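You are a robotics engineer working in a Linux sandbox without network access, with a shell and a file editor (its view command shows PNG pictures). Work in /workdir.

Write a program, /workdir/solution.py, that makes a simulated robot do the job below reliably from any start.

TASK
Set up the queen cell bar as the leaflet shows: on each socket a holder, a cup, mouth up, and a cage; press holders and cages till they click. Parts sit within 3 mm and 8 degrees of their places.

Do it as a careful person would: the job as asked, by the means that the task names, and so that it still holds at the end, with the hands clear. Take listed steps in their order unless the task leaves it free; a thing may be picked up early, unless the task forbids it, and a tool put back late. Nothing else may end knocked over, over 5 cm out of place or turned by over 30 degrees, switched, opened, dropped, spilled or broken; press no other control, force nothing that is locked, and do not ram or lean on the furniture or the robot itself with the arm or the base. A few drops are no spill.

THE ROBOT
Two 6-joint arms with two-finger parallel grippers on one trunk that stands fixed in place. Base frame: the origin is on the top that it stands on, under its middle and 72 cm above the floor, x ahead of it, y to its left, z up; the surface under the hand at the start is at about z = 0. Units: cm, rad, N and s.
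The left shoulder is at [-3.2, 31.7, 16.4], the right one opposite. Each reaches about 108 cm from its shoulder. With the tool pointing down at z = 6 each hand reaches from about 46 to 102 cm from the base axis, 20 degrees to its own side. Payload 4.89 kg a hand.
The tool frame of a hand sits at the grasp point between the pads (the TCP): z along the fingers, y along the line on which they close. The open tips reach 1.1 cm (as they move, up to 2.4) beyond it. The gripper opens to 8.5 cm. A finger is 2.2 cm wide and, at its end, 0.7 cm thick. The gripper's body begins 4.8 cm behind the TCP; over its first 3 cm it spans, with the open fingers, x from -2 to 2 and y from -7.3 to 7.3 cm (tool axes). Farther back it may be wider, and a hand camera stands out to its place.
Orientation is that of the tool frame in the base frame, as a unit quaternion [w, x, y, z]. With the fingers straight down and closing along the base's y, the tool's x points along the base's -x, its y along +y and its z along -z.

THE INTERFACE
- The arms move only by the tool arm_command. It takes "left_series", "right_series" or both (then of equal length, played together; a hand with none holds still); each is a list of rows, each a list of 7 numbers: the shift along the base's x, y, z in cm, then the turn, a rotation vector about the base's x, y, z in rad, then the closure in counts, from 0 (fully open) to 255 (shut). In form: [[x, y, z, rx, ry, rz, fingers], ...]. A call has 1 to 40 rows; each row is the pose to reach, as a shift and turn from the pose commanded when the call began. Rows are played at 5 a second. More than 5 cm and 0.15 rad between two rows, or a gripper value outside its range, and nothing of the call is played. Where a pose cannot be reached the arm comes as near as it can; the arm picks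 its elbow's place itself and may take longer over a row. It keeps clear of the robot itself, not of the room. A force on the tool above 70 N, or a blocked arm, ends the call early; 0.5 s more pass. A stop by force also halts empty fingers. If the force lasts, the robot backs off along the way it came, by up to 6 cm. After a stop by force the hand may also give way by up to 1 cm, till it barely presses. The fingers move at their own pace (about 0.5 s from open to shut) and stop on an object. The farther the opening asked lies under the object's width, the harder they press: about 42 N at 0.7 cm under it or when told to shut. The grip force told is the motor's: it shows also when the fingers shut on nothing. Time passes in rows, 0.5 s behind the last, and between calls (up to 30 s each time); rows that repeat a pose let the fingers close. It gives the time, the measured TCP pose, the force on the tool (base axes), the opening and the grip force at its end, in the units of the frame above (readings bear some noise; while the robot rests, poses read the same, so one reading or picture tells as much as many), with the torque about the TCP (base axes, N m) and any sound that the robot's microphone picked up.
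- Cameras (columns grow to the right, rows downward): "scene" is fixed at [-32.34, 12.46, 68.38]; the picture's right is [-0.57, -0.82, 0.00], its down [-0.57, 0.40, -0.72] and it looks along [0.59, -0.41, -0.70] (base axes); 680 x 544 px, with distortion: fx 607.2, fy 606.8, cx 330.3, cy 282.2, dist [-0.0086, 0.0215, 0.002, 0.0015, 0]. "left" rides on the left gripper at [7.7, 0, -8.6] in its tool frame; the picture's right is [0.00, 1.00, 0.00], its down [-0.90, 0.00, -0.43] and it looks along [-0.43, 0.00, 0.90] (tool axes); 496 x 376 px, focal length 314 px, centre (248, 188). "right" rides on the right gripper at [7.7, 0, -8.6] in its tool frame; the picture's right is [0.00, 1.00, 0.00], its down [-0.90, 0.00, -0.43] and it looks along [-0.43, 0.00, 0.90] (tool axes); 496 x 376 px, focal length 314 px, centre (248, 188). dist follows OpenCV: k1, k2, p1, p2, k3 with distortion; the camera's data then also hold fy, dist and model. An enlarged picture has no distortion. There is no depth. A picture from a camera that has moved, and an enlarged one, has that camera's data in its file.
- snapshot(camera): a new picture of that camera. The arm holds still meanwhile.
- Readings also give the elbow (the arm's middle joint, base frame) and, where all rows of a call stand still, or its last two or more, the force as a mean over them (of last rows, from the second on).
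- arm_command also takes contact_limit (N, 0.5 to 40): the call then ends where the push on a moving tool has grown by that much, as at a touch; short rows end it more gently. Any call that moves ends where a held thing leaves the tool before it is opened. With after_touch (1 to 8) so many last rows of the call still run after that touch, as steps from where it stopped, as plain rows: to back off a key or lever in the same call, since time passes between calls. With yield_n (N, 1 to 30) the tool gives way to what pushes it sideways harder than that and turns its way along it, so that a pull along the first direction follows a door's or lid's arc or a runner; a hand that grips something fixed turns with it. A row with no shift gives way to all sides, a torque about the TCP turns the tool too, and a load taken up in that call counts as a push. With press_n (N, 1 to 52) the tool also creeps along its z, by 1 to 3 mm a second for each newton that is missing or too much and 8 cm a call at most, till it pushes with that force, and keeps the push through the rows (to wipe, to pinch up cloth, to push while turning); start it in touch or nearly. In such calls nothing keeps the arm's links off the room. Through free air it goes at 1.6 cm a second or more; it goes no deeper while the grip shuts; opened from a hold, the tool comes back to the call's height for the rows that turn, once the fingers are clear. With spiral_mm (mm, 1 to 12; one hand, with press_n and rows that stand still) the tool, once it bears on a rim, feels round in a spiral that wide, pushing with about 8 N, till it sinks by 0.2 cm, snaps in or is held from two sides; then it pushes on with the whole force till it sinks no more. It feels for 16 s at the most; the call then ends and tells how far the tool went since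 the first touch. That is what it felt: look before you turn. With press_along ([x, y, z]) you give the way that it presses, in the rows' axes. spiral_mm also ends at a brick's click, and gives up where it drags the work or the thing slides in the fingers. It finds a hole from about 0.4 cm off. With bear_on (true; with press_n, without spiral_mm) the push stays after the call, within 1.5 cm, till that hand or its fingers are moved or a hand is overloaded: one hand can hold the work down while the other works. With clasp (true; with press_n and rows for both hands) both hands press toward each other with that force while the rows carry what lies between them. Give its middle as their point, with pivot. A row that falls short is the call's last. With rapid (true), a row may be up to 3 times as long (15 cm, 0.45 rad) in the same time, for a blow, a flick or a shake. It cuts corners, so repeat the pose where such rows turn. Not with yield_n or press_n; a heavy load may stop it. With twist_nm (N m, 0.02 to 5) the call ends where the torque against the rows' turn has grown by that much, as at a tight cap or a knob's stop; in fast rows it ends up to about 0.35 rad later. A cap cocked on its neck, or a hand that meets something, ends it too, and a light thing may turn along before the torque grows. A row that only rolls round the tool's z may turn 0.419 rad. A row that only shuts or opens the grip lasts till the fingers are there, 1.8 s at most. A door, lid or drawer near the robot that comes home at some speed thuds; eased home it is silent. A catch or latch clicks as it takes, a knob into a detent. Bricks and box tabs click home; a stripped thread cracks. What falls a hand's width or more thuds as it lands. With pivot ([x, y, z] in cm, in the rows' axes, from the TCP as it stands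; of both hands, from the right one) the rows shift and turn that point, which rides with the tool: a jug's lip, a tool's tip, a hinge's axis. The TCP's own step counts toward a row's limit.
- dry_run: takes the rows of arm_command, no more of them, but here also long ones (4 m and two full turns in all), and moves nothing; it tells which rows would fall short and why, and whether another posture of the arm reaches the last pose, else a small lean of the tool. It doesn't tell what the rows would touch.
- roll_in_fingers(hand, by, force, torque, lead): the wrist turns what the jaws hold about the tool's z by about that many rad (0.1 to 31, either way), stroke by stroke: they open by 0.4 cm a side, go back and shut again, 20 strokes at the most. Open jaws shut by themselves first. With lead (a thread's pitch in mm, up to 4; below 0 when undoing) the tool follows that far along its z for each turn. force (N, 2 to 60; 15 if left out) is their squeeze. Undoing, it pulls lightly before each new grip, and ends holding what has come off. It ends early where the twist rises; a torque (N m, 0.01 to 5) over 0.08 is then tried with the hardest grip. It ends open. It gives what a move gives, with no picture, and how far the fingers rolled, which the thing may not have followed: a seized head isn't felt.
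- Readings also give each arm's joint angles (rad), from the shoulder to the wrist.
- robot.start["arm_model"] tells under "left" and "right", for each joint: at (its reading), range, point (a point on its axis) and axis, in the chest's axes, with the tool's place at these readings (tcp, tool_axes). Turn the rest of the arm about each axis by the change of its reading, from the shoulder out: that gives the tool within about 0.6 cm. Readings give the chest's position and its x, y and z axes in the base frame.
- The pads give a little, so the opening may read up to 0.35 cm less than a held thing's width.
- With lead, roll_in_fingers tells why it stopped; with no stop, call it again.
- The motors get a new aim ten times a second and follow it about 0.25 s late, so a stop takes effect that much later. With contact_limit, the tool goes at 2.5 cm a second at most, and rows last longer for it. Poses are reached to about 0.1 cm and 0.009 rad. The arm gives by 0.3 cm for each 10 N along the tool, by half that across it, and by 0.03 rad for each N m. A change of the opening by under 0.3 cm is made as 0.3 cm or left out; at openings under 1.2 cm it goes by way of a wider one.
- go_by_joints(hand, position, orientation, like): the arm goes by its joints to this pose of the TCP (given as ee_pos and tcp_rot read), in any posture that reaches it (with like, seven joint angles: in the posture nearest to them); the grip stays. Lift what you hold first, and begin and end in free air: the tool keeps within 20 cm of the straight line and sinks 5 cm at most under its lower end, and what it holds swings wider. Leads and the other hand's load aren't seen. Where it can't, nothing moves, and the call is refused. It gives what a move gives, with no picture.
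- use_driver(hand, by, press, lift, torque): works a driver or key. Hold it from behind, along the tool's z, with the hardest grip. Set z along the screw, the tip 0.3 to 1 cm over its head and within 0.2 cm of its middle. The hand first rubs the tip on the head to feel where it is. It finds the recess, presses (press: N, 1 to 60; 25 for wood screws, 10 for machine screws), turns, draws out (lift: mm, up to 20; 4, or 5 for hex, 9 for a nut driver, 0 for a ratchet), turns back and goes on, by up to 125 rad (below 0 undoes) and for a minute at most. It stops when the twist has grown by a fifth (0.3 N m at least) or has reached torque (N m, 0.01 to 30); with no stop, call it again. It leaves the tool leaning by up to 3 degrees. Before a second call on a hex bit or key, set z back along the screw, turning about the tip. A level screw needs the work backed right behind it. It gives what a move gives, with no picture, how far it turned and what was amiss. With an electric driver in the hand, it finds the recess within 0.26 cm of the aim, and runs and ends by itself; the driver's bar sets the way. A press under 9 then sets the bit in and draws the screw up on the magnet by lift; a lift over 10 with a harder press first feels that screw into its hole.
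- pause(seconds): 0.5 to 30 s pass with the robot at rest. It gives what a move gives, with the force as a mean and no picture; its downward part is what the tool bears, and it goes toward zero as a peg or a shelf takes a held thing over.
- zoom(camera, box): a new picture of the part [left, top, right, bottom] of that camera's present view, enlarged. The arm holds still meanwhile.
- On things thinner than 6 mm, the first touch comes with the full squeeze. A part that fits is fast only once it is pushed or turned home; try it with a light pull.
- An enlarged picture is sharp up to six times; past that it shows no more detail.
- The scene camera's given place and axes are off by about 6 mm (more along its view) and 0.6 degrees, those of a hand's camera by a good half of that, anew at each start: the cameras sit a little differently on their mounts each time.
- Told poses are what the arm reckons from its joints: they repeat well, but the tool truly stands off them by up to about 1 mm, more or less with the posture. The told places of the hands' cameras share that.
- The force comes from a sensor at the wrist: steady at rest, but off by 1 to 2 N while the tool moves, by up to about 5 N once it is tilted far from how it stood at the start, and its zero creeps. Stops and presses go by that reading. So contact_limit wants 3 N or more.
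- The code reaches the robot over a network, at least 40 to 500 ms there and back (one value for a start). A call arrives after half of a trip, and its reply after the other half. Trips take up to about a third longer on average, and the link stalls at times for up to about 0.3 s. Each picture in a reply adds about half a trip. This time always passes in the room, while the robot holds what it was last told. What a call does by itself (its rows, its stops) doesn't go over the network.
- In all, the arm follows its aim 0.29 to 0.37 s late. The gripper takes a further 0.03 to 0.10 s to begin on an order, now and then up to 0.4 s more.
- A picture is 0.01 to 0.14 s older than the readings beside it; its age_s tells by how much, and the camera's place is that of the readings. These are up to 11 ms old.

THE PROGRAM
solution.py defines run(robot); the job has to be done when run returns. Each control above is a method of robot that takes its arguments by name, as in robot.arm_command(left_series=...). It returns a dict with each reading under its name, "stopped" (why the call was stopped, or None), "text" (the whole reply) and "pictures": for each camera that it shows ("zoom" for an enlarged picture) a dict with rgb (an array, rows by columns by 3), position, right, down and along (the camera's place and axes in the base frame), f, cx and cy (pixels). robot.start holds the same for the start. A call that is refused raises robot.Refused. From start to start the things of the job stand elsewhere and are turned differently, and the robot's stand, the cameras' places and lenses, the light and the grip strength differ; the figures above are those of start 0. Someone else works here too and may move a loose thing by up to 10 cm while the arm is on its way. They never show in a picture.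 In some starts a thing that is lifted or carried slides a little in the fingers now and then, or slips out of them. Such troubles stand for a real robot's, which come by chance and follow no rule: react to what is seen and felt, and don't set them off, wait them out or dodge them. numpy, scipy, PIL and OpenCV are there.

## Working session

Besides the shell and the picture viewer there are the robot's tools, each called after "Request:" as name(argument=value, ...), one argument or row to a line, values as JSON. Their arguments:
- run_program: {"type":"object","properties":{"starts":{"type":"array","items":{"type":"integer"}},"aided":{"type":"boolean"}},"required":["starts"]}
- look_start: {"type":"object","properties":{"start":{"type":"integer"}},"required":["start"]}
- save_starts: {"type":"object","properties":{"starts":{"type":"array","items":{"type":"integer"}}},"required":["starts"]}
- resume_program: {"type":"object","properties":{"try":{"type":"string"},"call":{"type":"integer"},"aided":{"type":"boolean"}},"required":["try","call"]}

Start 0 reads:
clock: 0.0
left_ee_pos: [38.48, -5.21, 30.57]
left_tcp_rot: [0.0, 0.0, 1.0, 0.0]
left_ft_force: [0.0, 0.0, 0.0]
left_moment: [0.0, 0.0, 0.0]
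left_width: 8.51
left_grasp_force: 0.0
left_joint angles: [0.731, 0.157, 0.0, 1.504, 1.663, 1.571, 0.733]
left_elbow: [10.5, 36.99, 58.4]
right_ee_pos: [47.47, -51.01, 35.15]
right_tcp_rot: [0.0, 0.0, 1.0, 0.0]
right_ft_force: [0.0, 0.0, 0.0]
right_moment: [0.0, 0.0, 0.0]
right_width: 8.51
right_grasp_force: 0.1
right_joint angles: [-0.536, -0.211, 0.0, 1.745, 1.534, 1.571, -0.536]
right_elbow: [-1.29, -36.9, 58.01]
chest position: [-0.0, 0.01, 16.4]
chest axes: [[1.0, 0.0, 0.0], [0.0, 1.0, 0.0], [0.0, 0.0, 1.0]]
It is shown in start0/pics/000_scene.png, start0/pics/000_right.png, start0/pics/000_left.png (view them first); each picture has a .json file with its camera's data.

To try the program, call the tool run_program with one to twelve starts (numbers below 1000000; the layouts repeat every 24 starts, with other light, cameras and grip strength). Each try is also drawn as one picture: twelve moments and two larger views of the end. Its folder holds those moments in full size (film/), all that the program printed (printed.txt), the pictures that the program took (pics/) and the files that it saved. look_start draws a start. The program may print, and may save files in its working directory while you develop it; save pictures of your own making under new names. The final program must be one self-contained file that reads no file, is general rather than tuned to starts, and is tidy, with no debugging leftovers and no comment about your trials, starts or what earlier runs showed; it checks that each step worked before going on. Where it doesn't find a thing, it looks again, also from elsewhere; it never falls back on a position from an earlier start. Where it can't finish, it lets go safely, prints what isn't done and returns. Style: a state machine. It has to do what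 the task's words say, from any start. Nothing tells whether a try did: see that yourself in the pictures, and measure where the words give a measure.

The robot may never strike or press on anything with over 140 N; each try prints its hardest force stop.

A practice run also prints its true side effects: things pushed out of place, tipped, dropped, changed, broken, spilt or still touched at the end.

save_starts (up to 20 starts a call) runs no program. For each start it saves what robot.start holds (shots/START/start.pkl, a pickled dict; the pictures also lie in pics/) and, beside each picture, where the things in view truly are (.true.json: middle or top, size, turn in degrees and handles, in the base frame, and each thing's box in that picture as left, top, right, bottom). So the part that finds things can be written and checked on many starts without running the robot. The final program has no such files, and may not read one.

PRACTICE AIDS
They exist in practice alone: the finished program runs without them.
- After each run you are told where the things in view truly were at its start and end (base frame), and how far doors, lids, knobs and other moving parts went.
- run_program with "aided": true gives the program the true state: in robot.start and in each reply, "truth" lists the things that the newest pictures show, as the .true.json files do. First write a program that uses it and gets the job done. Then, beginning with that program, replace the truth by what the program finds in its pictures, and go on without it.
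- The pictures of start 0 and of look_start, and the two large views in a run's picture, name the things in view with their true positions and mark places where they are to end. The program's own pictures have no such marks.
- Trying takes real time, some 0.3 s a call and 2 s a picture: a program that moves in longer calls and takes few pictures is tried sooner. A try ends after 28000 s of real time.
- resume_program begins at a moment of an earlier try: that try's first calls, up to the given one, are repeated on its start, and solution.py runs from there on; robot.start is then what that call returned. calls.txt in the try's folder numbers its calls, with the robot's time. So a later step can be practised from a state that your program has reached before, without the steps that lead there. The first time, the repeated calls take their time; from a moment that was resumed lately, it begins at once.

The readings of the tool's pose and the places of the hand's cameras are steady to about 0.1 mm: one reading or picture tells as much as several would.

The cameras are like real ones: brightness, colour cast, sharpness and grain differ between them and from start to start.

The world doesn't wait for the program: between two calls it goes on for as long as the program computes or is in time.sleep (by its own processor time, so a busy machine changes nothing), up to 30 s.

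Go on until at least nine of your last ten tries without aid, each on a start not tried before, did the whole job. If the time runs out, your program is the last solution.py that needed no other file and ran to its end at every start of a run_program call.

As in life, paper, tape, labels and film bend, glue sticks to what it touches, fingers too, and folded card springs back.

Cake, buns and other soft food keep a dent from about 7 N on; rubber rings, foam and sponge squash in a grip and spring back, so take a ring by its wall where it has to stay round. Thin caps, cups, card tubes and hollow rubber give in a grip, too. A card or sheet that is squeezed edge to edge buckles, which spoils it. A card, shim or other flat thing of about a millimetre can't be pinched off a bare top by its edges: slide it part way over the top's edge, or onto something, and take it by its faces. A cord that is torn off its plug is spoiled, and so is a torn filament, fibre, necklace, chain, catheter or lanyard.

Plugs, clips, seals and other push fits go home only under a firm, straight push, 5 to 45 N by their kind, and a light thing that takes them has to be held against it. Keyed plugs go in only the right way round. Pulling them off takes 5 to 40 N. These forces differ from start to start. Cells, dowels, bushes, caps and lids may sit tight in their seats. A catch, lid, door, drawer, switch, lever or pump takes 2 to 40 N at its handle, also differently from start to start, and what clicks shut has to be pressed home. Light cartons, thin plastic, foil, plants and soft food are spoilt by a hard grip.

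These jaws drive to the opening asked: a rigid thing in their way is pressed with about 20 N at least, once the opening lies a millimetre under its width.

```bash
cd /workdir; ls -laR . | head -50; cat start0/pics/*.json; nproc; free -g
```

```text
.:
total 16
drwxr-xr-x  4 agent agent 4096 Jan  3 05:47 .
drwxr-xr-x 22 root  root  4096 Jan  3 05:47 ..
drwxr-xr-x  2 agent agent 4096 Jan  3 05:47 pics
drwxr-xr-x  3 agent agent 4096 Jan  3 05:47 start0

./pics:
total 8
drwxr-xr-x 2 agent agent 4096 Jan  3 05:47 .
drwxr-xr-x 4 agent agent 4096 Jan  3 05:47 ..

./start0:
total 12
drwxr-xr-x 3 agent agent 4096 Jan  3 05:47 .
drwxr-xr-x 4 agent agent 4096 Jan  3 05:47 ..
drwxr-xr-x 2 agent agent 4096 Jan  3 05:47 pics

./start0/pics:
total 1080
drwxr-xr-x 2 agent agent   4096 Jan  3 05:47 .
drwxr-xr-x 3 agent agent   4096 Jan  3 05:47 ..
-rw-r--r-- 1 agent agent    190 Jan  1  1970 000_left.json
-rw-r--r-- 1 agent agent 315772 Jan  1  1970 000_left.png
-rw-r--r-- 1 agent agent    192 Jan  1  1970 000_right.json
-rw-r--r-- 1 agent agent 260986 Jan  1  1970 000_right.png
-rw-r--r-- 1 agent agent    272 Jan  1  1970 000_scene.json
-rw-r--r-- 1 agent agent 500999 Jan  1  1970 000_scene.png
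{"position": [30.92, -5.28, 39.18], "right": [-0.0004, 1.0, 0.0009], "down": [0.9033, -0.0, 0.4291], "along": [0.4291, 0.0011, -0.9033], "f": 314.1, "cx": 248.0, "cy": 188.0, "age_s": 0.045}{"position": [39.71, -50.87, 43.66], "right": [-0.0007, 1.0, 0.0017], "down": [0.903, -0.0002, 0.4296], "along": [0.4296, 0.0017, -0.903], "f": 314.1, "cx": 248.0, "cy": 188.0, "age_s": 0.032}{"position": [-32.34, 12.46, 68.38], "right": [-0.5701, -0.8216, 0.0], "down": [-0.5735, 0.398, -0.716], "along": [0.5882, -0.4082, -0.6981], "f": 607.2, "cx": 330.3, "cy": 282.2, "fy": 606.8, "dist": [-0.0086, 0.0215, 0.002, 0.0015, 0], "model": "radial", "age_s": 0.066}2
               total        used        free      shared  buff/cache   available
Mem:               3           0           3           0           0           3
Swap:              0           0           0
```

View /workdir/start0/pics/000_scene.png

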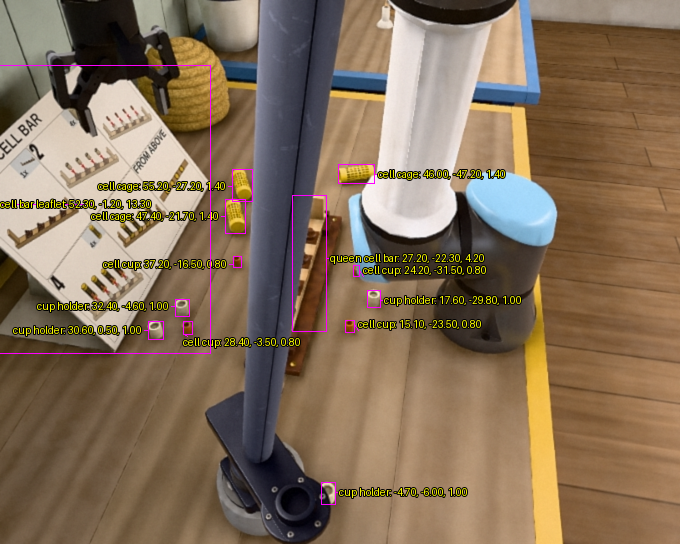

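View /workdir/start0/pics/000_right.png

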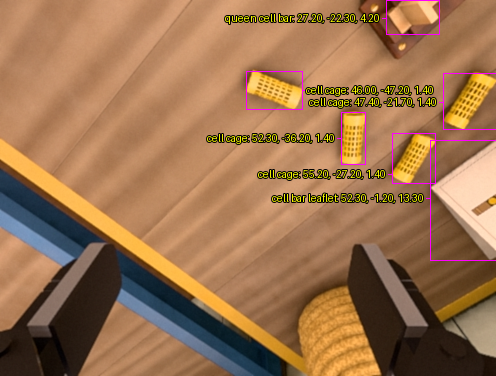

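View /workdir/start0/pics/000_left.png

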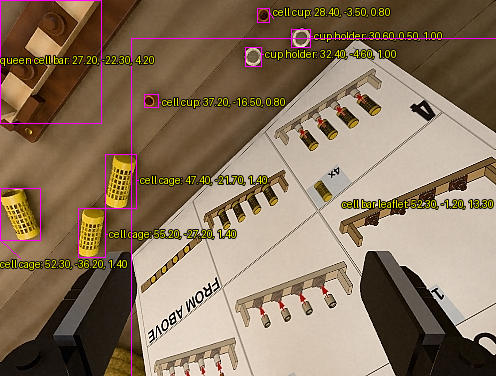

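Request:
save_starts(
  starts=[0,1,2,3,4,5,6,7,8,9,10,11],
)

```text
shots/0: start.pkl, pics/000_scene.true.json, pics/000_right.true.json, pics/000_left.true.json
shots/1: start.pkl, pics/000_scene.true.json, pics/000_right.true.json, pics/000_left.true.json
shots/2: start.pkl, pics/000_scene.true.json, pics/000_right.true.json, pics/000_left.true.json
shots/3: start.pkl, pics/000_scene.true.json, pics/000_right.true.json, pics/000_left.true.json
shots/4: start.pkl, pics/000_scene.true.json, pics/000_right.true.json, pics/000_left.true.json
shots/5: start.pkl, pics/000_scene.true.json, pics/000_right.true.json, pics/000_left.true.json
shots/6: start.pkl, pics/000_scene.true.json, pics/000_right.true.json, pics/000_left.true.json
shots/7: start.pkl, pics/000_scene.true.json, pics/000_right.true.json, pics/000_left.true.json
shots/8: start.pkl, pics/000_scene.true.json, pics/000_right.true.json, pics/000_left.true.json
shots/9: start.pkl, pics/000_scene.true.json, pics/000_right.true.json, pics/000_left.true.json
shots/10: start.pkl, pics/000_scene.true.json, pics/000_right.true.json, pics/000_left.true.json
shots/11: start.pkl, pics/000_scene.true.json, pics/000_right.true.json, pics/000_left.true.json
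```

Request:
save_starts(
  starts=[12,13,14,15,16,17,18,19,20,21,22,23],
)

```text
shots/12: start.pkl, pics/000_scene.true.json, pics/000_right.true.json, pics/000_left.true.json
shots/13: start.pkl, pics/000_scene.true.json, pics/000_right.true.json, pics/000_left.true.json
shots/14: start.pkl, pics/000_scene.true.json, pics/000_right.true.json, pics/000_left.true.json
shots/15: start.pkl, pics/000_scene.true.json, pics/000_right.true.json, pics/000_left.true.json
shots/16: start.pkl, pics/000_scene.true.json, pics/000_right.true.json, pics/000_left.true.json
shots/17: start.pkl, pics/000_scene.true.json, pics/000_right.true.json, pics/000_left.true.json
shots/18: start.pkl, pics/000_scene.true.json, pics/000_right.true.json, pics/000_left.true.json
shots/19: start.pkl, pics/000_scene.true.json, pics/000_right.true.json, pics/000_left.true.json
shots/20: start.pkl, pics/000_scene.true.json, pics/000_right.true.json, pics/000_left.true.json
shots/21: start.pkl, pics/000_scene.true.json, pics/000_right.true.json, pics/000_left.true.json
shots/22: start.pkl, pics/000_scene.true.json, pics/000_right.true.json, pics/000_left.true.json
shots/23: start.pkl, pics/000_scene.true.json, pics/000_right.true.json, pics/000_left.true.json
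```

```bash
cd /workdir; ls -R shots/0; cat shots/0/pics/000_scene.true.json; echo; cat shots/0/pics/000_left.true.json; echo; python3 -c "
import pickle
d=pickle.load(open('shots/0/start.pkl','rb'))
for k,v in d.items():
    if k=='pictures':
        for c,p in v.items():
            print(c,{a:(b if a!='rgb' else b.shape) for a,b in p.items()})
    else: print(k,repr(v))
"; python3 -V; pip list 2>/dev/null
```

```text
shots/0:
pics
start.pkl

shots/0/pics:
000_left.json
000_left.png
000_left.true.json
000_right.json
000_right.png
000_right.true.json
000_scene.json
000_scene.png
000_scene.true.json
{"time_s": 0.0, "things": [{"name": "cell cup", "centre": [15.1, -23.5, 0.8], "size": [1.2, 1.2, 1.6], "yaw": 42.0, "tilt": 0, "foot_top_z": [0.0, 1.6], "box": [345, 320, 354, 332]}, {"name": "cell cup", "centre": [37.2, -16.5, 0.8], "size": [1.2, 1.2, 1.6], "yaw": 161.0, "tilt": 0, "foot_top_z": [0.0, 1.6], "box": [233, 256, 241, 267]}, {"name": "cell cup", "centre": [24.2, -31.5, 0.8], "size": [1.2, 1.2, 1.6], "yaw": -85.0, "tilt": 0, "foot_top_z": [0.0, 1.6], "box": [353, 265, 359, 276]}, {"name": "cell cup", "centre": [28.4, -3.5, 0.8], "size": [1.2, 1.2, 1.6], "yaw": -58.0, "tilt": 0, "foot_top_z": [0.0, 1.6], "box": [183, 321, 192, 334]}, {"name": "cup holder", "centre": [32.4, -4.6, 1.0], "size": [1.8, 1.8, 2.0], "yaw": -80.0, "tilt": 0, "foot_top_z": [0.0, 2.0], "box": [175, 299, 189, 316]}, {"name": "cell cage", "centre": [55.2, -27.2, 1.4], "size": [2.7, 2.7, 6.6], "yaw": 161.0, "tilt": 90, "foot_top_z": [0.0, 2.7], "box": [232, 169, 252, 201]}, {"name": "cup holder", "centre": [30.6, 0.5, 1.0], "size": [1.8, 1.8, 2.0], "yaw": -1.0, "tilt": 0, "foot_top_z": [0.0, 2.0], "box": [148, 321, 163, 339]}, {"name": "cell cage", "centre": [52.3, -36.2, 1.4], "size": [2.7,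 2.7, 6.6], "yaw": 4.0, "tilt": 90, "foot_top_z": [0.0, 2.7]}, {"name": "cup holder", "centre": [17.6, -29.8, 1.0], "size": [1.8, 1.8, 2.0], "yaw": 103.0, "tilt": 0, "foot_top_z": [0.0, 2.0], "box": [367, 290, 380, 307]}, {"name": "cell cage", "centre": [47.4, -21.7, 1.4], "size": [2.7, 2.7, 6.6], "yaw": 160.0, "tilt": 90, "foot_top_z": [0.0, 2.7], "box": [225, 199, 245, 233]}, {"name": "cup holder", "centre": [-4.7, -6.0, 1.0], "size": [1.8, 1.8, 2.0], "yaw": -26.0, "tilt": 0, "foot_top_z": [0.0, 2.0], "box": [321, 482, 335, 504]}, {"name": "cell cage", "centre": [46.0, -47.2, 1.4], "size": [2.7, 2.7, 6.6], "yaw": -110.0, "tilt": 90, "foot_top_z": [0.0, 2.7], "box": [338, 164, 374, 183]}, {"name": "cell bar leaflet", "centre": [52.3, -1.2, 13.3], "size": [42.0, 19.3, 26.5], "yaw": -45.0, "tilt": 0, "foot_top_z": [0.0, 26.5], "box": [-23, 65, 210, 353]}, {"name": "queen cell bar", "centre": [27.2, -22.3, 4.2], "size": [32.0, 2.8, 6.0], "yaw": -45.0, "tilt": 0, "foot_top_z": [1.2, 7.2], "box": [292, 195, 326, 331]}]}
{"time_s": 0.0, "things": [{"name": "cell cup", "centre": [15.1, -23.5, 0.8], "size": [1.2, 1.2, 1.6], "yaw": 42.0, "tilt": 0, "foot_top_z": [0.0, 1.6]}, {"name": "cell cup", "centre": [37.2, -16.5, 0.8], "size": [1.2, 1.2, 1.6], "yaw": 161.0, "tilt": 0, "foot_top_z": [0.0, 1.6], "box": [144, 94, 158, 107]}, {"name": "cell cup", "centre": [24.2, -31.5, 0.8], "size": [1.2, 1.2, 1.6], "yaw": -85.0, "tilt": 0, "foot_top_z": [0.0, 1.6]}, {"name": "cell cup", "centre": [28.4, -3.5, 0.8], "size": [1.2, 1.2, 1.6], "yaw": -58.0, "tilt": 0, "foot_top_z": [0.0, 1.6], "box": [257, 8, 269, 22]}, {"name": "cup holder", "centre": [32.4, -4.6, 1.0], "size": [1.8, 1.8, 2.0], "yaw": -80.0, "tilt": 0, "foot_top_z": [0.0, 2.0], "box": [245, 47, 261, 66]}, {"name": "cell cage",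 "centre": [55.2, -27.2, 1.4], "size": [2.7, 2.7, 6.6], "yaw": 161.0, "tilt": 90, "foot_top_z": [0.0, 2.7], "box": [78, 208, 105, 257]}, {"name": "cup holder", "centre": [30.6, 0.5, 1.0], "size": [1.8, 1.8, 2.0], "yaw": -1.0, "tilt": 0, "foot_top_z": [0.0, 2.0], "box": [291, 29, 310, 47]}, {"name": "cell cage", "centre": [52.3, -36.2, 1.4], "size": [2.7, 2.7, 6.6], "yaw": 4.0, "tilt": 90, "foot_top_z": [0.0, 2.7], "box": [0, 188, 40, 240]}, {"name": "cup holder", "centre": [17.6, -29.8, 1.0], "size": [1.8, 1.8, 2.0], "yaw": 103.0, "tilt": 0, "foot_top_z": [0.0, 2.0]}, {"name": "cell cage", "centre": [47.4, -21.7, 1.4], "size": [2.7, 2.7, 6.6], "yaw": 160.0, "tilt": 90, "foot_top_z": [0.0, 2.7], "box": [105, 154, 136, 208]}, {"name": "cup holder", "centre": [-4.7, -6.0, 1.0], "size": [1.8, 1.8, 2.0], "yaw": -26.0, "tilt": 0, "foot_top_z": [0.0, 2.0]}, {"name": "cell cage", "centre": [46.0, -47.2, 1.4], "size": [2.7, 2.7, 6.6], "yaw": -110.0, "tilt": 90, "foot_top_z": [0.0, 2.7]}, {"name": "cell bar leaflet", "centre": [52.3, -1.2, 13.3], "size": [42.0, 19.3, 26.5], "yaw": -45.0, "tilt": 0, "foot_top_z": [0.0, 26.5], "box": [131, 38, 496, 376]}, {"name": "queen cell bar", "centre": [27.2, -22.3, 4.2], "size": [32.0, 2.8, 6.0], "yaw": -45.0, "tilt": 0, "foot_top_z": [1.2, 7.2], "box": [0, 0, 101, 123]}]}
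stopped None
text 'clock: 0.0\nleft_ee_pos: [38.48, -5.21, 30.57]\nleft_tcp_rot: [0.0, 0.0, 1.0, 0.0]\nleft_ft_force: [0.0, 0.0, 0.0]\nleft_moment: [0.0, 0.0, 0.0]\nleft_width: 8.51\nleft_grasp_force: 0.0\nleft_joint angles: [0.731, 0.157, 0.0, 1.504, 1.663, 1.571, 0.733]\nleft_elbow: [10.5, 36.99, 58.4]\nright_ee_pos: [47.47, -51.01, 35.15]\nright_tcp_rot: [0.0, 0.0, 1.0, 0.0]\nright_ft_force: [0.0, 0.0, 0.0]\nright_moment: [0.0, 0.0, 0.0]\nright_width: 8.51\nright_grasp_force: 0.1\nright_joint angles: [-0.536, -0.211, 0.0, 1.745, 1.534, 1.571, -0.536]\nright_elbow: [-1.29, -36.9, 58.01]\nchest position: [-0.0, 0.01, 16.4]\nchest axes: [[1.0, 0.0, 0.0], [0.0, 1.0, 0.0], [0.0, 0.0, 1.0]]'
clock 0.0
left_ee_pos [38.48, -5.21, 30.57]
left_tcp_rot [0.0, 0.0, 1.0, 0.0]
left_ft_force [0.0, 0.0, 0.0]
left_moment [0.0, 0.0, 0.0]
left_width 8.51
left_grasp_force 0.0
left_joint angles [0.731, 0.157, 0.0, 1.504, 1.663, 1.571, 0.733]
left_elbow [10.5, 36.99, 58.4]
right_ee_pos [47.47, -51.01, 35.15]
right_tcp_rot [0.0, 0.0, 1.0, 0.0]
right_ft_force [0.0, 0.0, 0.0]
right_moment [0.0, 0.0, 0.0]
right_width 8.51
right_grasp_force 0.1
right_joint angles [-0.536, -0.211, 0.0, 1.745, 1.534, 1.571, -0.536]
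right_elbow [-1.29, -36.9, 58.01]
chest position [-0.0, 0.01, 16.4]
chest axes [[1.0, 0.0, 0.0], [0.0, 1.0, 0.0], [0.0, 0.0, 1.0]]
scene {'position': array([-32.34,  12.46,  68.38]), 'right': array([-0.5701, -0.8216,  0.    ]), 'down': array([-0.5735,  0.398 , -0.716 ]), 'along': array([ 0.5882, -0.4082, -0.6981]), 'f': 607.2, 'cx': 330.3, 'cy': 282.2, 'fy': 606.8, 'dist': array([-0.0086,  0.0215,  0.002 ,  0.0015,  0.    ]), 'model': 'radial', 'age_s': 0.066, 'rgb': (544, 680, 3)}
right {'position': array([ 39.71, -50.87,  43.66]), 'right': array([-7.0e-04,  1.0e+00,  1.7e-03]), 'down': array([ 9.030e-01, -2.000e-04,  4.296e-01]), 'along': array([ 0.4296,  0.0017, -0.903 ]), 'f': 314.1, 'cx': 248.0, 'cy': 188.0, 'age_s': 0.032, 'rgb': (376, 496, 3)}
left {'position': array([30.92, -5.28, 39.18]), 'right': array([-4.e-04,  1.e+00,  9.e-04]), 'down': array([ 0.9033, -0.    ,  0.4291]), 'along': array([ 0.4291,  0.0011, -0.9033]), 'f': 314.1, 'cx': 248.0, 'cy': 188.0, 'age_s': 0.045, 'rgb': (376, 496, 3)}
arm_model {'left': {'at': [0.73199, 0.15778, 0.0, 1.50517, 1.66295, 1.57045, 0.73217], 'range': [[-2.96706, 2.96706], [-1.65806, 1.95477], [0.0, 0.0], [0.03491, 2.86234], [-1.15192, 4.76475], [-2.96706, 2.96706], [-3.05433, 3.05433]], 'point': [[6.0, 42.0, 0.0], [-3.22, 31.74, 0.0], [-3.22, 31.74, 0.0], [10.5, 37.02, 41.98], [39.53, 10.93, 38.37], [31.04, 1.48, 38.37], [38.48, -5.21, 28.37]], 'axis': [[0.0, 0.0, -1.0], [0.6684, 0.7438, 0.0], [0.0, 0.0, 0.0], [0.6684, 0.7438, 0.0], [-0.6684, -0.7438, 0.0], [0.7438, -0.6684, 0.0001], [0.0002, 0.0003, 1.0]], 'slides': [False, False, False, False, False, False, False], 'tcp': [38.48, -5.21, 14.17], 'tool_axes': [[-1.0, -0.0001, 0.0002], [-0.0001, 1.0, -0.0003], [-0.0002, -0.0003, -1.0]]}, 'right': {'at': [-0.53564, -0.21118,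 0.0, 1.74585, 1.53467, 1.57062, -0.53582], 'range': [[-2.96706, 2.96706], [-1.65806, 1.95477], [0.0, 0.0], [0.03491, 2.86234], [-1.15192, 4.76475], [-2.96706, 2.96706], [-3.05433, 3.05433]], 'point': [[6.0, -42.0, 0.0], [13.04, -30.13, 0.0], [13.04, -30.13, 0.0], [-1.3, -36.85, 41.56], [32.38, -56.85, 42.97], [38.87, -45.92, 42.97], [47.47, -51.03, 32.97]], 'axis': [[0.0, 0.0, 1.0], [0.5104, 0.8599, 0.0], [0.0, 0.0, 0.0], [0.5104, 0.8599, 0.0], [-0.5104, -0.8599, 0.0], [-0.8599, 0.5104, 0.0001], [0.0, 0.0003, -1.0]], 'slides': [False, False, False, False, False, False, False], 'tcp': [47.47, -51.02, 18.77], 'tool_axes': [[-1.0, -0.0003, 0.0], [-0.0003, 1.0, 0.0003], [0.0, 0.0003, -1.0]]}}
Python 3.13.15
```

```bash
cd /workdir; python3 -c "
import numpy, scipy, cv2, PIL; print(numpy.__version__, scipy.__version__, cv2.__version__, PIL.__version__)
try:
    import matplotlib; print('mpl')
except Exception as e: print(e)
"; which gcc g++ cc; cat > /workdir/lay.py <<'E'
import json,pickle,glob,numpy as np
for s in range(24):
    th={}
    for c in ['scene','left','right']:
        for t in json.load(open(f'shots/{s}/pics/000_{c}.true.json'))['things']:
            th[(t['name'],tuple(t['centre']))]=t
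    d=pickle.load(open(f'shots/{s}/start.pkl','rb'))
    print('==',s,d['left_ee_pos'],d['right_ee_pos'],d['pictures']['scene']['position'],d['pictures']['scene']['along'],d['chest position'])
    for n in ['queen cell bar','cell bar leaflet','cup holder','cell cup','cell cage']:
        print('  ',n,[ (t['centre'],t['yaw'],t['tilt'])+((t['size'],) if 'bar' in n else ()) for k,t in th.items() if k[0]==n])
    print('   other',[k for k in th if k[0] not in ['queen cell bar','cell bar leaflet','cup holder','cell cup','cell cage']])
E
python3 lay.py
```

```text
2.3.5 1.16.1 4.12.0 12.3.0
No module named 'matplotlib'
== 0 [38.48, -5.21, 30.57] [47.47, -51.01, 35.15] [-32.34  12.46  68.38] [ 0.5882 -0.4082 -0.6981] [-0.0, 0.01, 16.4]
   queen cell bar [([27.2, -22.3, 4.2], -45.0, 0, [32.0, 2.8, 6.0])]
   cell bar leaflet [([52.3, -1.2, 13.3], -45.0, 0, [42.0, 19.3, 26.5])]
   cup holder [([32.4, -4.6, 1.0], -80.0, 0), ([30.6, 0.5, 1.0], -1.0, 0), ([17.6, -29.8, 1.0], 103.0, 0), ([-4.7, -6.0, 1.0], -26.0, 0)]
   cell cup [([15.1, -23.5, 0.8], 42.0, 0), ([37.2, -16.5, 0.8], 161.0, 0), ([24.2, -31.5, 0.8], -85.0, 0), ([28.4, -3.5, 0.8], -58.0, 0)]
   cell cage [([55.2, -27.2, 1.4], 161.0, 90), ([52.3, -36.2, 1.4], 4.0, 90), ([47.4, -21.7, 1.4], 160.0, 90), ([46.0, -47.2, 1.4], -110.0, 90)]
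   other []
== 1 [54.97, 11.16, 34.05] [46.89, -36.62, 26.74] [ 11.26   1.08 105.26] [ 0.2215 -0.1271 -0.9668] [0.0, 0.02, 16.4]
   queen cell bar [([28.5, -10.0, 4.2], -90.0, 0, [32.0, 2.8, 6.0])]
   cell bar leaflet [([64.2, -17.5, 13.3], -93.0, 0, [42.0, 19.3, 26.5])]
   cup holder [([15.0, 15.7, 1.0], -162.0, 0), ([41.6, -17.7, 1.0], -60.0, 0), ([20.4, 20.0, 1.0], -14.0, 0), ([46.8, -3.6, 1.0], -174.0, 0)]
   cell cup [([31.5, 24.7, 0.8], 156.0, 0), ([48.5, 10.5, 0.8], 177.0, 0), ([36.5, -6.6, 0.8], 45.0, 0), ([36.6, 1.1, 0.8], -71.0, 0)]
   cell cage [([17.1, -49.6, 1.4], -92.0, 90), ([34.1, -43.7, 1.4], 157.0, 90), ([18.1, -30.6, 1.4], -20.0, 90), ([16.5, -5.0, 1.4], 113.0, 90)]
   other [('small straw skep', (65.5, -60.0, 8.2))]
== 2 [59.53, 45.14, 26.8] [55.77, -5.3, 30.88] [ -1.53  -7.06 104.62] [ 0.372   0.1954 -0.9074] [0.0, -0.01, 16.38]
   queen cell bar [([28.5, 0.0, 4.2], -90.0, 0, [32.0, 2.8, 6.0])]
   cell bar leaflet [([64.5, 1.9, 13.3], -95.0, 0, [42.0, 19.3, 26.5])]
   cup holder [([22.2, 32.3, 1.0], 53.0, 0), ([36.2, 24.9, 1.0], -81.0, 0), ([36.8, -5.7, 1.0], 56.0, 0), ([13.3, 6.2, 1.0], -57.0, 0)]
   cell cup [([18.9, 12.5, 0.8], -123.0, 0), ([19.6, 22.8, 0.8], -176.0, 0), ([49.1, 2.5, 0.8], -173.0, 0), ([29.4, 22.6, 0.8], 141.0, 0)]
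   cell cage [([12.7, -2.5, 1.4], 64.0, 90), ([20.4, -19.4, 1.4], -27.0, 90), ([43.8, -9.4, 1.4], 44.0, 90), ([36.0, -15.1, 1.4], -33.0, 90)]
   other []
== 3 [47.24, -4.5, 26.7] [39.14, -50.32, 32.12] [ 81.93 -93.28  38.37] [-0.6289  0.7168 -0.301 ] [-0.01, -0.01, 16.4]
   queen cell bar [([27.2, -22.3, 4.2], -45.0, 0, [32.0, 2.8, 6.0])]
   cell bar leaflet [([40.6, 3.0, 13.3], -37.0, 0, [42.0, 19.3, 26.5])]
   cup holder [([0.0, -26.2, 1.0], 88.0, 0), ([0.3, -19.9, 1.0], 148.0, 0), ([6.5, -25.7, 1.0], 90.0, 0), ([22.8, -6.5, 1.0], -30.0, 0)]
   cell cup [([13.2, 8.2, 0.8], 9.0, 0), ([32.9, -17.4, 0.8], -12.0, 0), ([25.1, -2.6, 0.8], 146.0, 0), ([15.2, -25.1, 0.8], 148.0, 0)]
   cell cage [([49.9, -47.4, 1.4], -12.0, 90), ([37.3, -42.0, 1.4], 0.0, 90), ([56.7, -40.3, 1.4], 16.0, 90), ([20.9, -34.8, 1.4], 77.0, 90)]
   other []
== 4 [56.05, -2.49, 30.88] [40.56, -48.08, 29.19] [  59.55 -120.74   79.73] [-0.2372  0.7876 -0.5687] [-0.0, -0.01, 16.41]
   queen cell bar [([27.2, -22.3, 4.2], -45.0, 0, [32.0, 2.8, 6.0])]
   cell bar leaflet [([52.4, -0.9, 13.3], -42.0, 0, [42.0, 19.3, 26.5])]
   cup holder [([36.6, -18.9, 1.0], -9.0, 0), ([17.2, -4.2, 1.0], 169.0, 0), ([11.3, -25.9, 1.0], -62.0, 0)]
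   cell cup [([42.0, -9.7, 0.8], 179.0, 0), ([33.0, -1.8, 0.8], -154.0, 0), ([26.6, -11.6, 0.8], 8.0, 0)]
   cell cage [([45.7, -39.9, 1.4], 21.0, 90), ([37.1, -51.0, 1.4], 151.0, 90), ([41.5, -21.6, 1.4], -127.0, 90), ([18.9, -31.3, 1.4], -149.0, 90)]
   other []
== 5 [48.57, 51.41, 27.59] [38.64, 4.02, 31.87] [ -8.51  -8.61 103.88] [ 0.403   0.1871 -0.8959] [0.01, -0.01, 16.39]
   queen cell bar [([28.5, 5.0, 4.2], -90.0, 0, [32.0, 2.8, 6.0])]
   cell bar leaflet [([62.1, 13.2, 13.3], -79.0, 0, [42.0, 19.3, 26.5])]
   cup holder [([33.3, 33.2, 1.0], 41.0, 0), ([20.1, 12.5, 1.0], 97.0, 0), ([28.2, 35.0, 1.0], 120.0, 0), ([8.8, 31.3, 1.0], -125.0, 0)]
   cell cup [([39.5, 45.0, 0.8], 159.0, 0), ([46.2, 11.1, 0.8], 86.0, 0), ([43.1, 17.7, 0.8], 113.0, 0), ([11.6, 16.1, 0.8], 26.0, 0)]
   cell cage [([11.6, 2.3, 1.4], 79.0, 90), ([32.8, -23.6, 1.4], 3.0, 90), ([36.7, -9.8, 1.4], -19.0, 90), ([22.0, -19.4, 1.4], -15.0, 90)]
   other []
== 6 [53.36, 35.11, 26.8] [55.08, -10.61, 30.03] [ -7.91  -0.68 108.25] [ 0.3613  0.0587 -0.9306] [-0.01, -0.02, 16.4]
   queen cell bar [([28.5, 5.0, 4.2], -90.0, 0, [32.0, 2.8, 6.0])]
   cell bar leaflet [([65.2, 7.0, 13.3], -94.0, 0, [42.0, 19.3, 26.5])]
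   cup holder [([24.7, 33.0, 1.0], 97.0, 0), ([33.8, 30.1, 1.0], 33.0, 0), ([20.6, 16.2, 1.0], 139.0, 0), ([19.7, 10.7, 1.0], -146.0, 0)]
   cell cup [([41.6, -2.6, 0.8], -78.0, 0), ([4.4, 10.0, 0.8], -72.0, 0), ([37.8, 15.5, 0.8], 104.0, 0), ([43.1, 13.4, 0.8], -15.0, 0)]
   cell cage [([38.1, -15.0, 1.4], -115.0, 90), ([18.8, -11.6, 1.4], 132.0, 90), ([5.3, -12.1, 1.4], 148.0, 90), ([9.8, -25.7, 1.4], 46.0, 90)]
   other [('small straw skep', (65.5, -45.0, 8.2))]
== 7 [63.38, 46.33, 31.04] [46.61, -9.07, 35.34] [ -7.5   -3.24 107.13] [ 0.4083  0.1106 -0.9061] [-0.0, -0.01, 16.39]
   queen cell bar [([28.5, 0.0, 4.2], -90.0, 0, [32.0, 2.8, 6.0])]
   cell bar leaflet [([60.7, -3.9, 13.3], -100.0, 0, [42.0, 19.3, 26.5])]
   cup holder [([10.2, -1.8, 1.0], 30.0, 0), ([18.3, 15.0, 1.0], 94.0, 0), ([3.7, 14.8, 1.0], -44.0, 0), ([42.1, 20.1, 1.0], -59.0, 0)]
   cell cup [([38.1, 7.5, 0.8], 178.0, 0), ([25.5, 35.9, 0.8], 158.0, 0), ([35.0, 29.3, 0.8], 16.0, 0), ([37.7, -9.2, 0.8], 93.0, 0)]
   cell cage [([38.9, -16.1, 1.4], -39.0, 90), ([12.7, -9.5, 1.4], 28.0, 90), ([17.4, 7.1, 1.4], -60.0, 90), ([21.6, -22.3, 1.4], 40.0, 90)]
   other []
== 8 [47.46, -1.86, 28.86] [37.2, -55.67, 29.92] [-33.86  16.19  67.39] [ 0.6137 -0.414  -0.6723] [0.0, 0.01, 16.4]
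   queen cell bar [([27.2, -22.3, 4.2], -45.0, 0, [32.0, 2.8, 6.0])]
   cell bar leaflet [([50.3, 2.8, 13.3], -55.0, 0, [42.0, 19.3, 26.5])]
   cup holder [([37.3, -11.3, 1.0], -119.0, 0), ([17.9, 5.1, 1.0], -62.0, 0), ([1.3, -26.0, 1.0], 158.0, 0), ([34.6, -14.5, 1.0], 154.0, 0)]
   cell cup [([4.6, -6.6, 0.8], -143.0, 0), ([-2.4, -12.5, 0.8], 152.0, 0), ([30.4, -9.6, 0.8], -103.0, 0), ([7.4, -9.7, 0.8], -27.0, 0)]
   cell cage [([24.4, -35.2, 1.4], 7.0, 90), ([11.4, -20.1, 1.4], -14.0, 90), ([60.3, -28.9, 1.4], -38.0, 90)]
   other []
== 9 [46.74, -8.25, 36.46] [42.31, -63.87, 34.11] [-47.95 -16.62  68.15] [ 0.8134 -0.0832 -0.5758] [0.03, 0.01, 16.41]
   queen cell bar [([27.2, -22.3, 4.2], -45.0, 0, [32.0, 2.8, 6.0])]
   cell bar leaflet [([55.3, -4.1, 13.3], -33.0, 0, [42.0, 19.3, 26.5])]
   cup holder [([15.4, -0.7, 1.0], -18.0, 0), ([38.8, -22.1, 1.0], 71.0, 0), ([10.5, -5.6, 1.0], 13.0, 0), ([11.7, 8.5, 1.0], -89.0, 0)]
   cell cup [([9.0, -22.7, 0.8], -168.0, 0), ([23.8, -4.3, 0.8], 86.0, 0), ([7.7, -29.9, 0.8], -117.0, 0), ([7.0, -11.7, 0.8], 120.0, 0)]
   cell cage [([38.4, -49.9, 1.4], -177.0, 90), ([18.7, -32.1, 1.4], 158.0, 90), ([38.2, -15.3, 1.4], 49.0, 90), ([28.8, -11.1, 1.4], 118.0, 90)]
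   other []
== 10 [57.24, 36.53, 29.31] [55.04, -10.73, 32.91] [ -0.66  -0.5  110.79] [ 0.2549 -0.0013 -0.967 ] [0.02, -0.0, 16.39]
   queen cell bar []
   cell bar leaflet [([61.1, -12.3, 13.3], -92.0, 0, [42.0, 19.3, 26.5])]
   cup holder [([3.1, 19.0, 1.0], 115.0, 0), ([25.2, 23.9, 1.0], 65.0, 0), ([30.2, 27.9, 1.0], 141.0, 0)]
   cell cup [([32.4, 15.7, 0.8], -60.0, 0), ([10.1, 3.4, 0.8], -25.0, 0), ([17.6, -1.6, 0.8], -145.0, 0), ([15.4, 22.2, 0.8], 19.0, 0)]
   cell cage [([29.7, -17.8, 1.4], -75.0, 90), ([39.1, -13.4, 1.4], 60.0, 90), ([22.8, -34.1, 1.4], -164.0, 90), ([33.1, -30.4, 1.4], -43.0, 90)]
   other []
== 11 [47.48, -0.32, 28.23] [50.91, -57.14, 26.74] [-32.28  -8.47  85.4 ] [ 0.5583 -0.2469 -0.792 ] [0.0, -0.01, 16.4]
   queen cell bar [([27.2, -22.3, 4.2], -45.0, 0, [32.0, 2.8, 6.0])]
   cell bar leaflet [([51.1, -2.2, 13.3], -45.0, 0, [42.0, 19.3, 26.5])]
   cup holder [([23.9, -4.3, 1.0], -141.0, 0), ([8.0, -15.3, 1.0], 73.0, 0), ([31.0, -5.5, 1.0], 103.0, 0)]
   cell cup [([7.1, -4.2, 0.8], 177.0, 0), ([18.7, -26.7, 0.8], 104.0, 0), ([40.7, -19.9, 0.8], 30.0, 0), ([29.9, -12.5, 0.8], 92.0, 0)]
   cell cage [([49.2, -40.4, 1.4], 50.0, 90), ([44.6, -22.2, 1.4], 50.0, 90), ([40.8, -61.3, 1.4], 173.0, 90), ([30.9, -56.4, 1.4], -160.0, 90)]
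   other []
== 12 [47.21, -4.75, 25.5] [30.31, -77.65, 35.43] [-35.64 -10.04  92.  ] [ 0.5518 -0.1854 -0.8131] [-0.0, 0.0, 16.41]
   queen cell bar [([27.2, -22.3, 4.2], -45.0, 0, [32.0, 2.8, 6.0])]
   cell bar leaflet [([46.2, 2.3, 13.3], -62.0, 0, [42.0, 19.3, 26.5])]
   cup holder [([31.9, -11.8, 1.0], 177.0, 0), ([24.7, -31.2, 1.0], -67.0, 0), ([2.5, -19.2, 1.0], 67.0, 0), ([-7.6, -8.4, 1.0], -79.0, 0)]
   cell cup [([19.5, 1.4, 0.8], 147.0, 0), ([13.6, -25.7, 0.8], 91.0, 0), ([8.1, -15.4, 0.8], 64.0, 0)]
   cell cage [([39.8, -56.7, 1.4], 3.0, 90), ([44.8, -24.1, 1.4], -48.0, 90), ([40.2, -25.9, 1.4], -65.0, 90), ([29.6, -35.8, 1.4], -80.0, 90)]
   other []
== 13 [38.76, -2.49, 28.47] [65.36, -28.22, 27.21] [ 44.41 -90.84  77.06] [-0.1755  0.7182 -0.6733] [0.0, 0.01, 16.4]
   queen cell bar [([27.2, -22.3, 4.2], -45.0, 0, [32.0, 2.8, 6.0])]
   cell bar leaflet [([40.5, 5.8, 13.3], -46.0, 0, [42.0, 19.3, 26.5])]
   cup holder [([17.9, -31.0, 1.0], -139.0, 0), ([16.5, -4.2, 1.0], 91.0, 0), ([27.3, -11.8, 1.0], 49.0, 0), ([32.9, -10.0, 1.0], 16.0, 0)]
   cell cup [([22.4, -28.1, 0.8], -165.0, 0), ([11.4, -5.7, 0.8], 37.0, 0), ([30.2, -16.6, 0.8], -54.0, 0), ([9.8, -20.2, 0.8], 175.0, 0)]
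   cell cage [([66.4, -23.9, 1.4], 118.0, 90), ([48.8, -25.0, 1.4], 170.0, 90), ([37.0, -16.1, 1.4], -39.0, 90), ([61.4, -34.3, 1.4], -4.0, 90)]
   other [('small straw skep', (88.7, -31.5, 8.2))]
== 14 [47.34, -2.57, 26.61] [34.24, -52.04, 29.92] [  37.34 -106.3    48.52] [-0.1568  0.8822 -0.444 ] [0.01, 0.02, 16.42]
   queen cell bar [([27.2, -22.3, 4.2], -45.0, 0, [32.0, 2.8, 6.0])]
   cell bar leaflet [([54.1, 1.6, 13.3], -43.0, 0, [42.0, 19.3, 26.5])]
   cup holder [([21.6, -26.4, 1.0], 157.0, 0), ([20.9, -4.5, 1.0], -53.0, 0), ([33.4, 0.2, 1.0], -80.0, 0)]
   cell cup [([46.4, -29.9, 0.8], 100.0, 0), ([31.2, -4.9, 0.8], 84.0, 0), ([15.5, -36.5, 0.8], -137.0, 0), ([39.7, -19.9, 0.8], -54.0, 0)]
   cell cage [([31.4, -13.0, 1.4], 144.0, 90), ([48.7, -35.0, 1.4], 68.0, 90), ([18.1, -33.5, 1.4], 131.0, 90), ([53.5, -45.9, 1.4], 15.0, 90)]
   other []
== 15 [50.09, 25.33, 26.82] [58.05, -20.65, 27.11] [11.9  22.22 95.75] [ 0.2145 -0.328  -0.92  ] [0.0, 0.01, 16.4]
   queen cell bar [([28.5, -5.0, 4.2], -90.0, 0, [32.0, 2.8, 6.0])]
   cell bar leaflet [([63.3, 6.2, 13.3], -85.0, 0, [42.0, 19.3, 26.5])]
   cup holder [([35.6, 24.5, 1.0], -120.0, 0), ([38.1, 15.5, 1.0], -141.0, 0), ([26.1, 15.3, 1.0], 122.0, 0), ([36.0, -6.1, 1.0], -29.0, 0)]
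   cell cup [([44.3, -4.0, 0.8], 38.0, 0), ([47.8, 12.2, 0.8], -144.0, 0), ([18.7, 6.1, 0.8], 28.0, 0), ([23.5, 20.2, 0.8], -27.0, 0)]
   cell cage [([14.1, -13.9, 1.4], -36.0, 90), ([33.1, -33.8, 1.4], 88.0, 90), ([39.5, -12.9, 1.4], 110.0, 90), ([26.2, -29.8, 1.4], 15.0, 90)]
   other [('small straw skep', (65.5, -55.0, 8.2))]
== 16 [54.17, 14.94, 30.01] [52.33, -20.2, 33.39] [ 10.14 -14.12 108.  ] [ 0.1564  0.1708 -0.9728] [0.01, -0.01, 16.41]
   queen cell bar [([23.5, -15.0, 4.2], -90.0, 0, [32.0, 2.8, 6.0])]
   cell bar leaflet [([61.9, -13.4, 13.3], -90.0, 0, [42.0, 19.3, 26.5])]
   cup holder [([29.1, 20.0, 1.0], -111.0, 0), ([14.6, 4.1, 1.0], -112.0, 0), ([14.9, -9.4, 1.0], 55.0, 0), ([34.9, -7.2, 1.0], -45.0, 0)]
   cell cup [([39.1, 5.8, 0.8], 18.0, 0), ([32.4, -13.0, 0.8], -107.0, 0), ([11.1, 9.2, 0.8], -154.0, 0), ([16.1, 21.5, 0.8], 125.0, 0)]
   cell cage [([16.5, -20.1, 1.4], -117.0, 90), ([42.5, -41.0, 1.4], -137.0, 90), ([36.2, -20.0, 1.4], -60.0, 90), ([43.3, -31.3, 1.4], -85.0, 90)]
   other []
== 17 [38.76, -2.06, 34.73] [34.77, -52.64, 36.14] [ 59.43 -88.58  64.86] [-0.4364  0.6817 -0.5872] [0.0, -0.01, 16.41]
   queen cell bar [([27.2, -22.3, 4.2], -45.0, 0, [32.0, 2.8, 6.0])]
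   cell bar leaflet [([51.7, 1.8, 13.3], -50.0, 0, [42.0, 19.3, 26.5])]
   cup holder [([8.4, -5.0, 1.0], -73.0, 0), ([14.7, -1.1, 1.0], -157.0, 0), ([30.0, -8.4, 1.0], -157.0, 0), ([34.2, -17.3, 1.0], -20.0, 0)]
   cell cup [([16.8, -36.7, 0.8], 68.0, 0), ([30.2, -15.2, 0.8], 47.0, 0), ([20.3, -5.1, 0.8], 21.0, 0)]
   cell cage [([46.8, -28.4, 1.4], -50.0, 90), ([23.2, -41.4, 1.4], 136.0, 90), ([42.0, -22.0, 1.4], 61.0, 90), ([36.6, -45.1, 1.4], -129.0, 90)]
   other []
== 18 [56.08, 1.54, 33.94] [52.51, -49.29, 28.68] [-34.47  47.86  52.95] [ 0.5387 -0.7514 -0.381 ] [0.02, -0.02, 16.39]
   queen cell bar []
   cell bar leaflet [([56.7, -24.8, 13.3], -96.0, 0, [42.0, 19.3, 26.5])]
   cup holder [([32.8, -5.0, 1.0], 38.0, 0), ([33.9, -15.2, 1.0], -166.0, 0)]
   cell cup [([29.3, -18.7, 0.8], -6.0, 0), ([30.8, -0.6, 0.8], -152.0, 0), ([39.3, -9.2, 0.8], -83.0, 0)]
   cell cage [([40.7, -15.7, 1.4], 106.0, 90), ([19.7, -37.1, 1.4], 146.0, 90), ([9.0, -26.3, 1.4], 28.0, 90), ([38.0, -24.3, 1.4], 70.0, 90)]
   other [('small straw skep', (60.5, -65.0, 8.2))]
== 19 [46.96, 41.56, 31.85] [55.83, -5.8, 33.72] [  6.8   12.56 105.72] [ 0.2939 -0.0467 -0.9547] [0.0, 0.01, 16.39]
   queen cell bar [([28.5, 10.0, 4.2], -90.0, 0, [32.0, 2.8, 6.0])]
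   cell bar leaflet [([65.1, 13.9, 13.3], -85.0, 0, [42.0, 19.3, 26.5])]
   cup holder [([27.3, 45.0, 1.0], 176.0, 0), ([40.8, 41.2, 1.0], -148.0, 0), ([18.3, 45.2, 1.0], -68.0, 0), ([18.0, 17.2, 1.0], 42.0, 0)]
   cell cup [([44.1, 27.5, 0.8], -95.0, 0), ([12.9, 9.7, 0.8], 66.0, 0), ([18.7, 32.7, 0.8], 52.0, 0), ([41.3, 24.4, 0.8], -105.0, 0)]
   cell cage [([32.9, -14.6, 1.4], -92.0, 90), ([42.3, -9.9, 1.4], 105.0, 90), ([40.0, -32.8, 1.4], -24.0, 90), ([12.2, -1.1, 1.4], -92.0, 90)]
   other [('small straw skep', (65.5, -40.0, 8.2))]
== 20 [49.77, 25.86, 35.71] [56.55, -22.29, 33.86] [14.66 69.68 63.27] [ 0.2091 -0.7998 -0.5627] [-0.01, -0.0, 16.4]
   queen cell bar []
   cell bar leaflet [([65.0, -2.3, 13.3], -93.0, 0, [42.0, 19.3, 26.5])]
   cup holder [([32.8, 23.5, 1.0], 99.0, 0), ([17.3, -3.5, 1.0], 21.0, 0), ([17.8, 10.4, 1.0], 166.0, 0)]
   cell cup [([37.3, 0.5, 0.8], -169.0, 0), ([16.9, 14.0, 0.8], 37.0, 0), ([38.3, 25.0, 0.8], 70.0, 0), ([22.9, 21.1, 0.8], 107.0, 0)]
   cell cage [([22.7, -15.4, 1.4], 98.0, 90), ([14.0, -14.8, 1.4], 18.0, 90), ([42.1, -19.2, 1.4], -44.0, 90), ([36.1, -32.5, 1.4], 62.0, 90)]
   other [('small straw skep', (65.5, -55.0, 8.2))]
== 21 [38.33, -5.74, 31.89] [65.34, -28.2, 27.21] [ 56.04 -92.15  71.72] [-0.3536  0.6908 -0.6307] [-0.01, -0.01, 16.38]
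   queen cell bar [([27.2, -22.3, 4.2], -45.0, 0, [32.0, 2.8, 6.0])]
   cell bar leaflet [([40.5, 7.9, 13.3], -41.0, 0, [42.0, 19.3, 26.5])]
   cup holder [([6.9, -6.6, 1.0], 75.0, 0), ([25.5, -10.1, 1.0], 101.0, 0), ([30.7, -5.0, 1.0], -160.0, 0)]
   cell cup [([38.2, -21.5, 0.8], -61.0, 0), ([12.9, -18.8, 0.8], -77.0, 0), ([20.9, -0.9, 0.8], 2.0, 0), ([12.0, -28.7, 0.8], 163.0, 0)]
   cell cage [([62.6, -32.1, 1.4], -175.0, 90), ([20.1, -29.9, 1.4], 153.0, 90), ([35.1, -42.1, 1.4], -123.0, 90), ([48.2, -22.7, 1.4], -90.0, 90)]
   other [('small straw skep', (88.7, -31.5, 8.2))]
== 22 [38.34, -6.3, 34.35] [30.73, -78.04, 34.8] [  64.77 -115.52   34.04] [-0.4412  0.8726 -0.2095] [0.01, -0.02, 16.39]
   queen cell bar [([27.2, -22.3, 4.2], -45.0, 0, [32.0, 2.8, 6.0])]
   cell bar leaflet [([44.0, -1.6, 13.3], -41.0, 0, [42.0, 19.3, 26.5])]
   cup holder [([18.3, -39.1, 1.0], 37.0, 0), ([14.0, -28.5, 1.0], -136.0, 0), ([24.6, -29.0, 1.0], -75.0, 0), ([31.2, -13.1, 1.0], 134.0, 0)]
   cell cup [([36.4, -13.5, 0.8], 115.0, 0), ([25.7, -3.4, 0.8], -52.0, 0), ([10.3, -27.3, 0.8], 169.0, 0)]
   cell cage [([54.4, -34.0, 1.4], -28.0, 90), ([55.0, -44.0, 1.4], -117.0, 90), ([29.5, -41.1, 1.4], -129.0, 90), ([17.1, -32.9, 1.4], -112.0, 90)]
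   other []
== 23 [47.43, -2.32, 30.14] [65.35, -28.17, 27.13] [-63.44  26.35  36.44] [ 0.8215 -0.5045 -0.2655] [0.01, -0.0, 16.39]
   queen cell bar [([20.2, -15.2, 4.2], -45.0, 0, [32.0, 2.8, 6.0])]
   cell bar leaflet [([41.2, 4.7, 13.3], -47.0, 0, [42.0, 19.3, 26.5])]
   cup holder [([9.4, 0.7, 1.0], 8.0, 0), ([-2.1, 14.6, 1.0], -116.0, 0), ([-2.8, 8.1, 1.0], 112.0, 0)]
   cell cup [([3.9, -17.2, 0.8], -137.0, 0), ([17.6, 8.8, 0.8], -153.0, 0), ([22.5, -3.3, 0.8], 124.0, 0), ([8.5, -20.0, 0.8], -114.0, 0)]
   cell cage [([42.6, -28.1, 1.4], -44.0, 90), ([39.5, -43.1, 1.4], 145.0, 90), ([26.5, -46.3, 1.4], 124.0, 90), ([17.0, -33.2, 1.4], -71.0, 90)]
   other [('small straw skep', (81.7, -24.4, 8.2))]which: no gcc in (/usr/local/sbin:/usr/local/bin:/usr/sbin:/usr/bin:/sbin:/bin)
which: no g++ in (/usr/local/sbin:/usr/local/bin:/usr/sbin:/usr/bin:/sbin:/bin)
which: no cc in (/usr/local/sbin:/usr/local/bin:/usr/sbin:/usr/bin:/sbin:/bin)
```

```bash
cd /workdir; mkdir -p v; python3 -c "
from PIL import Image
for k in range(4):
    W=Image.new('RGB',(680*3,544*2))
    for i in range(6):
        W.paste(Image.open(f'shots/{k*6+i}/pics/000_scene.png'),((i%3)*680,(i//3)*544))
    W.save(f'v/sc{k}.png')
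"
```

```text
(no output)
```

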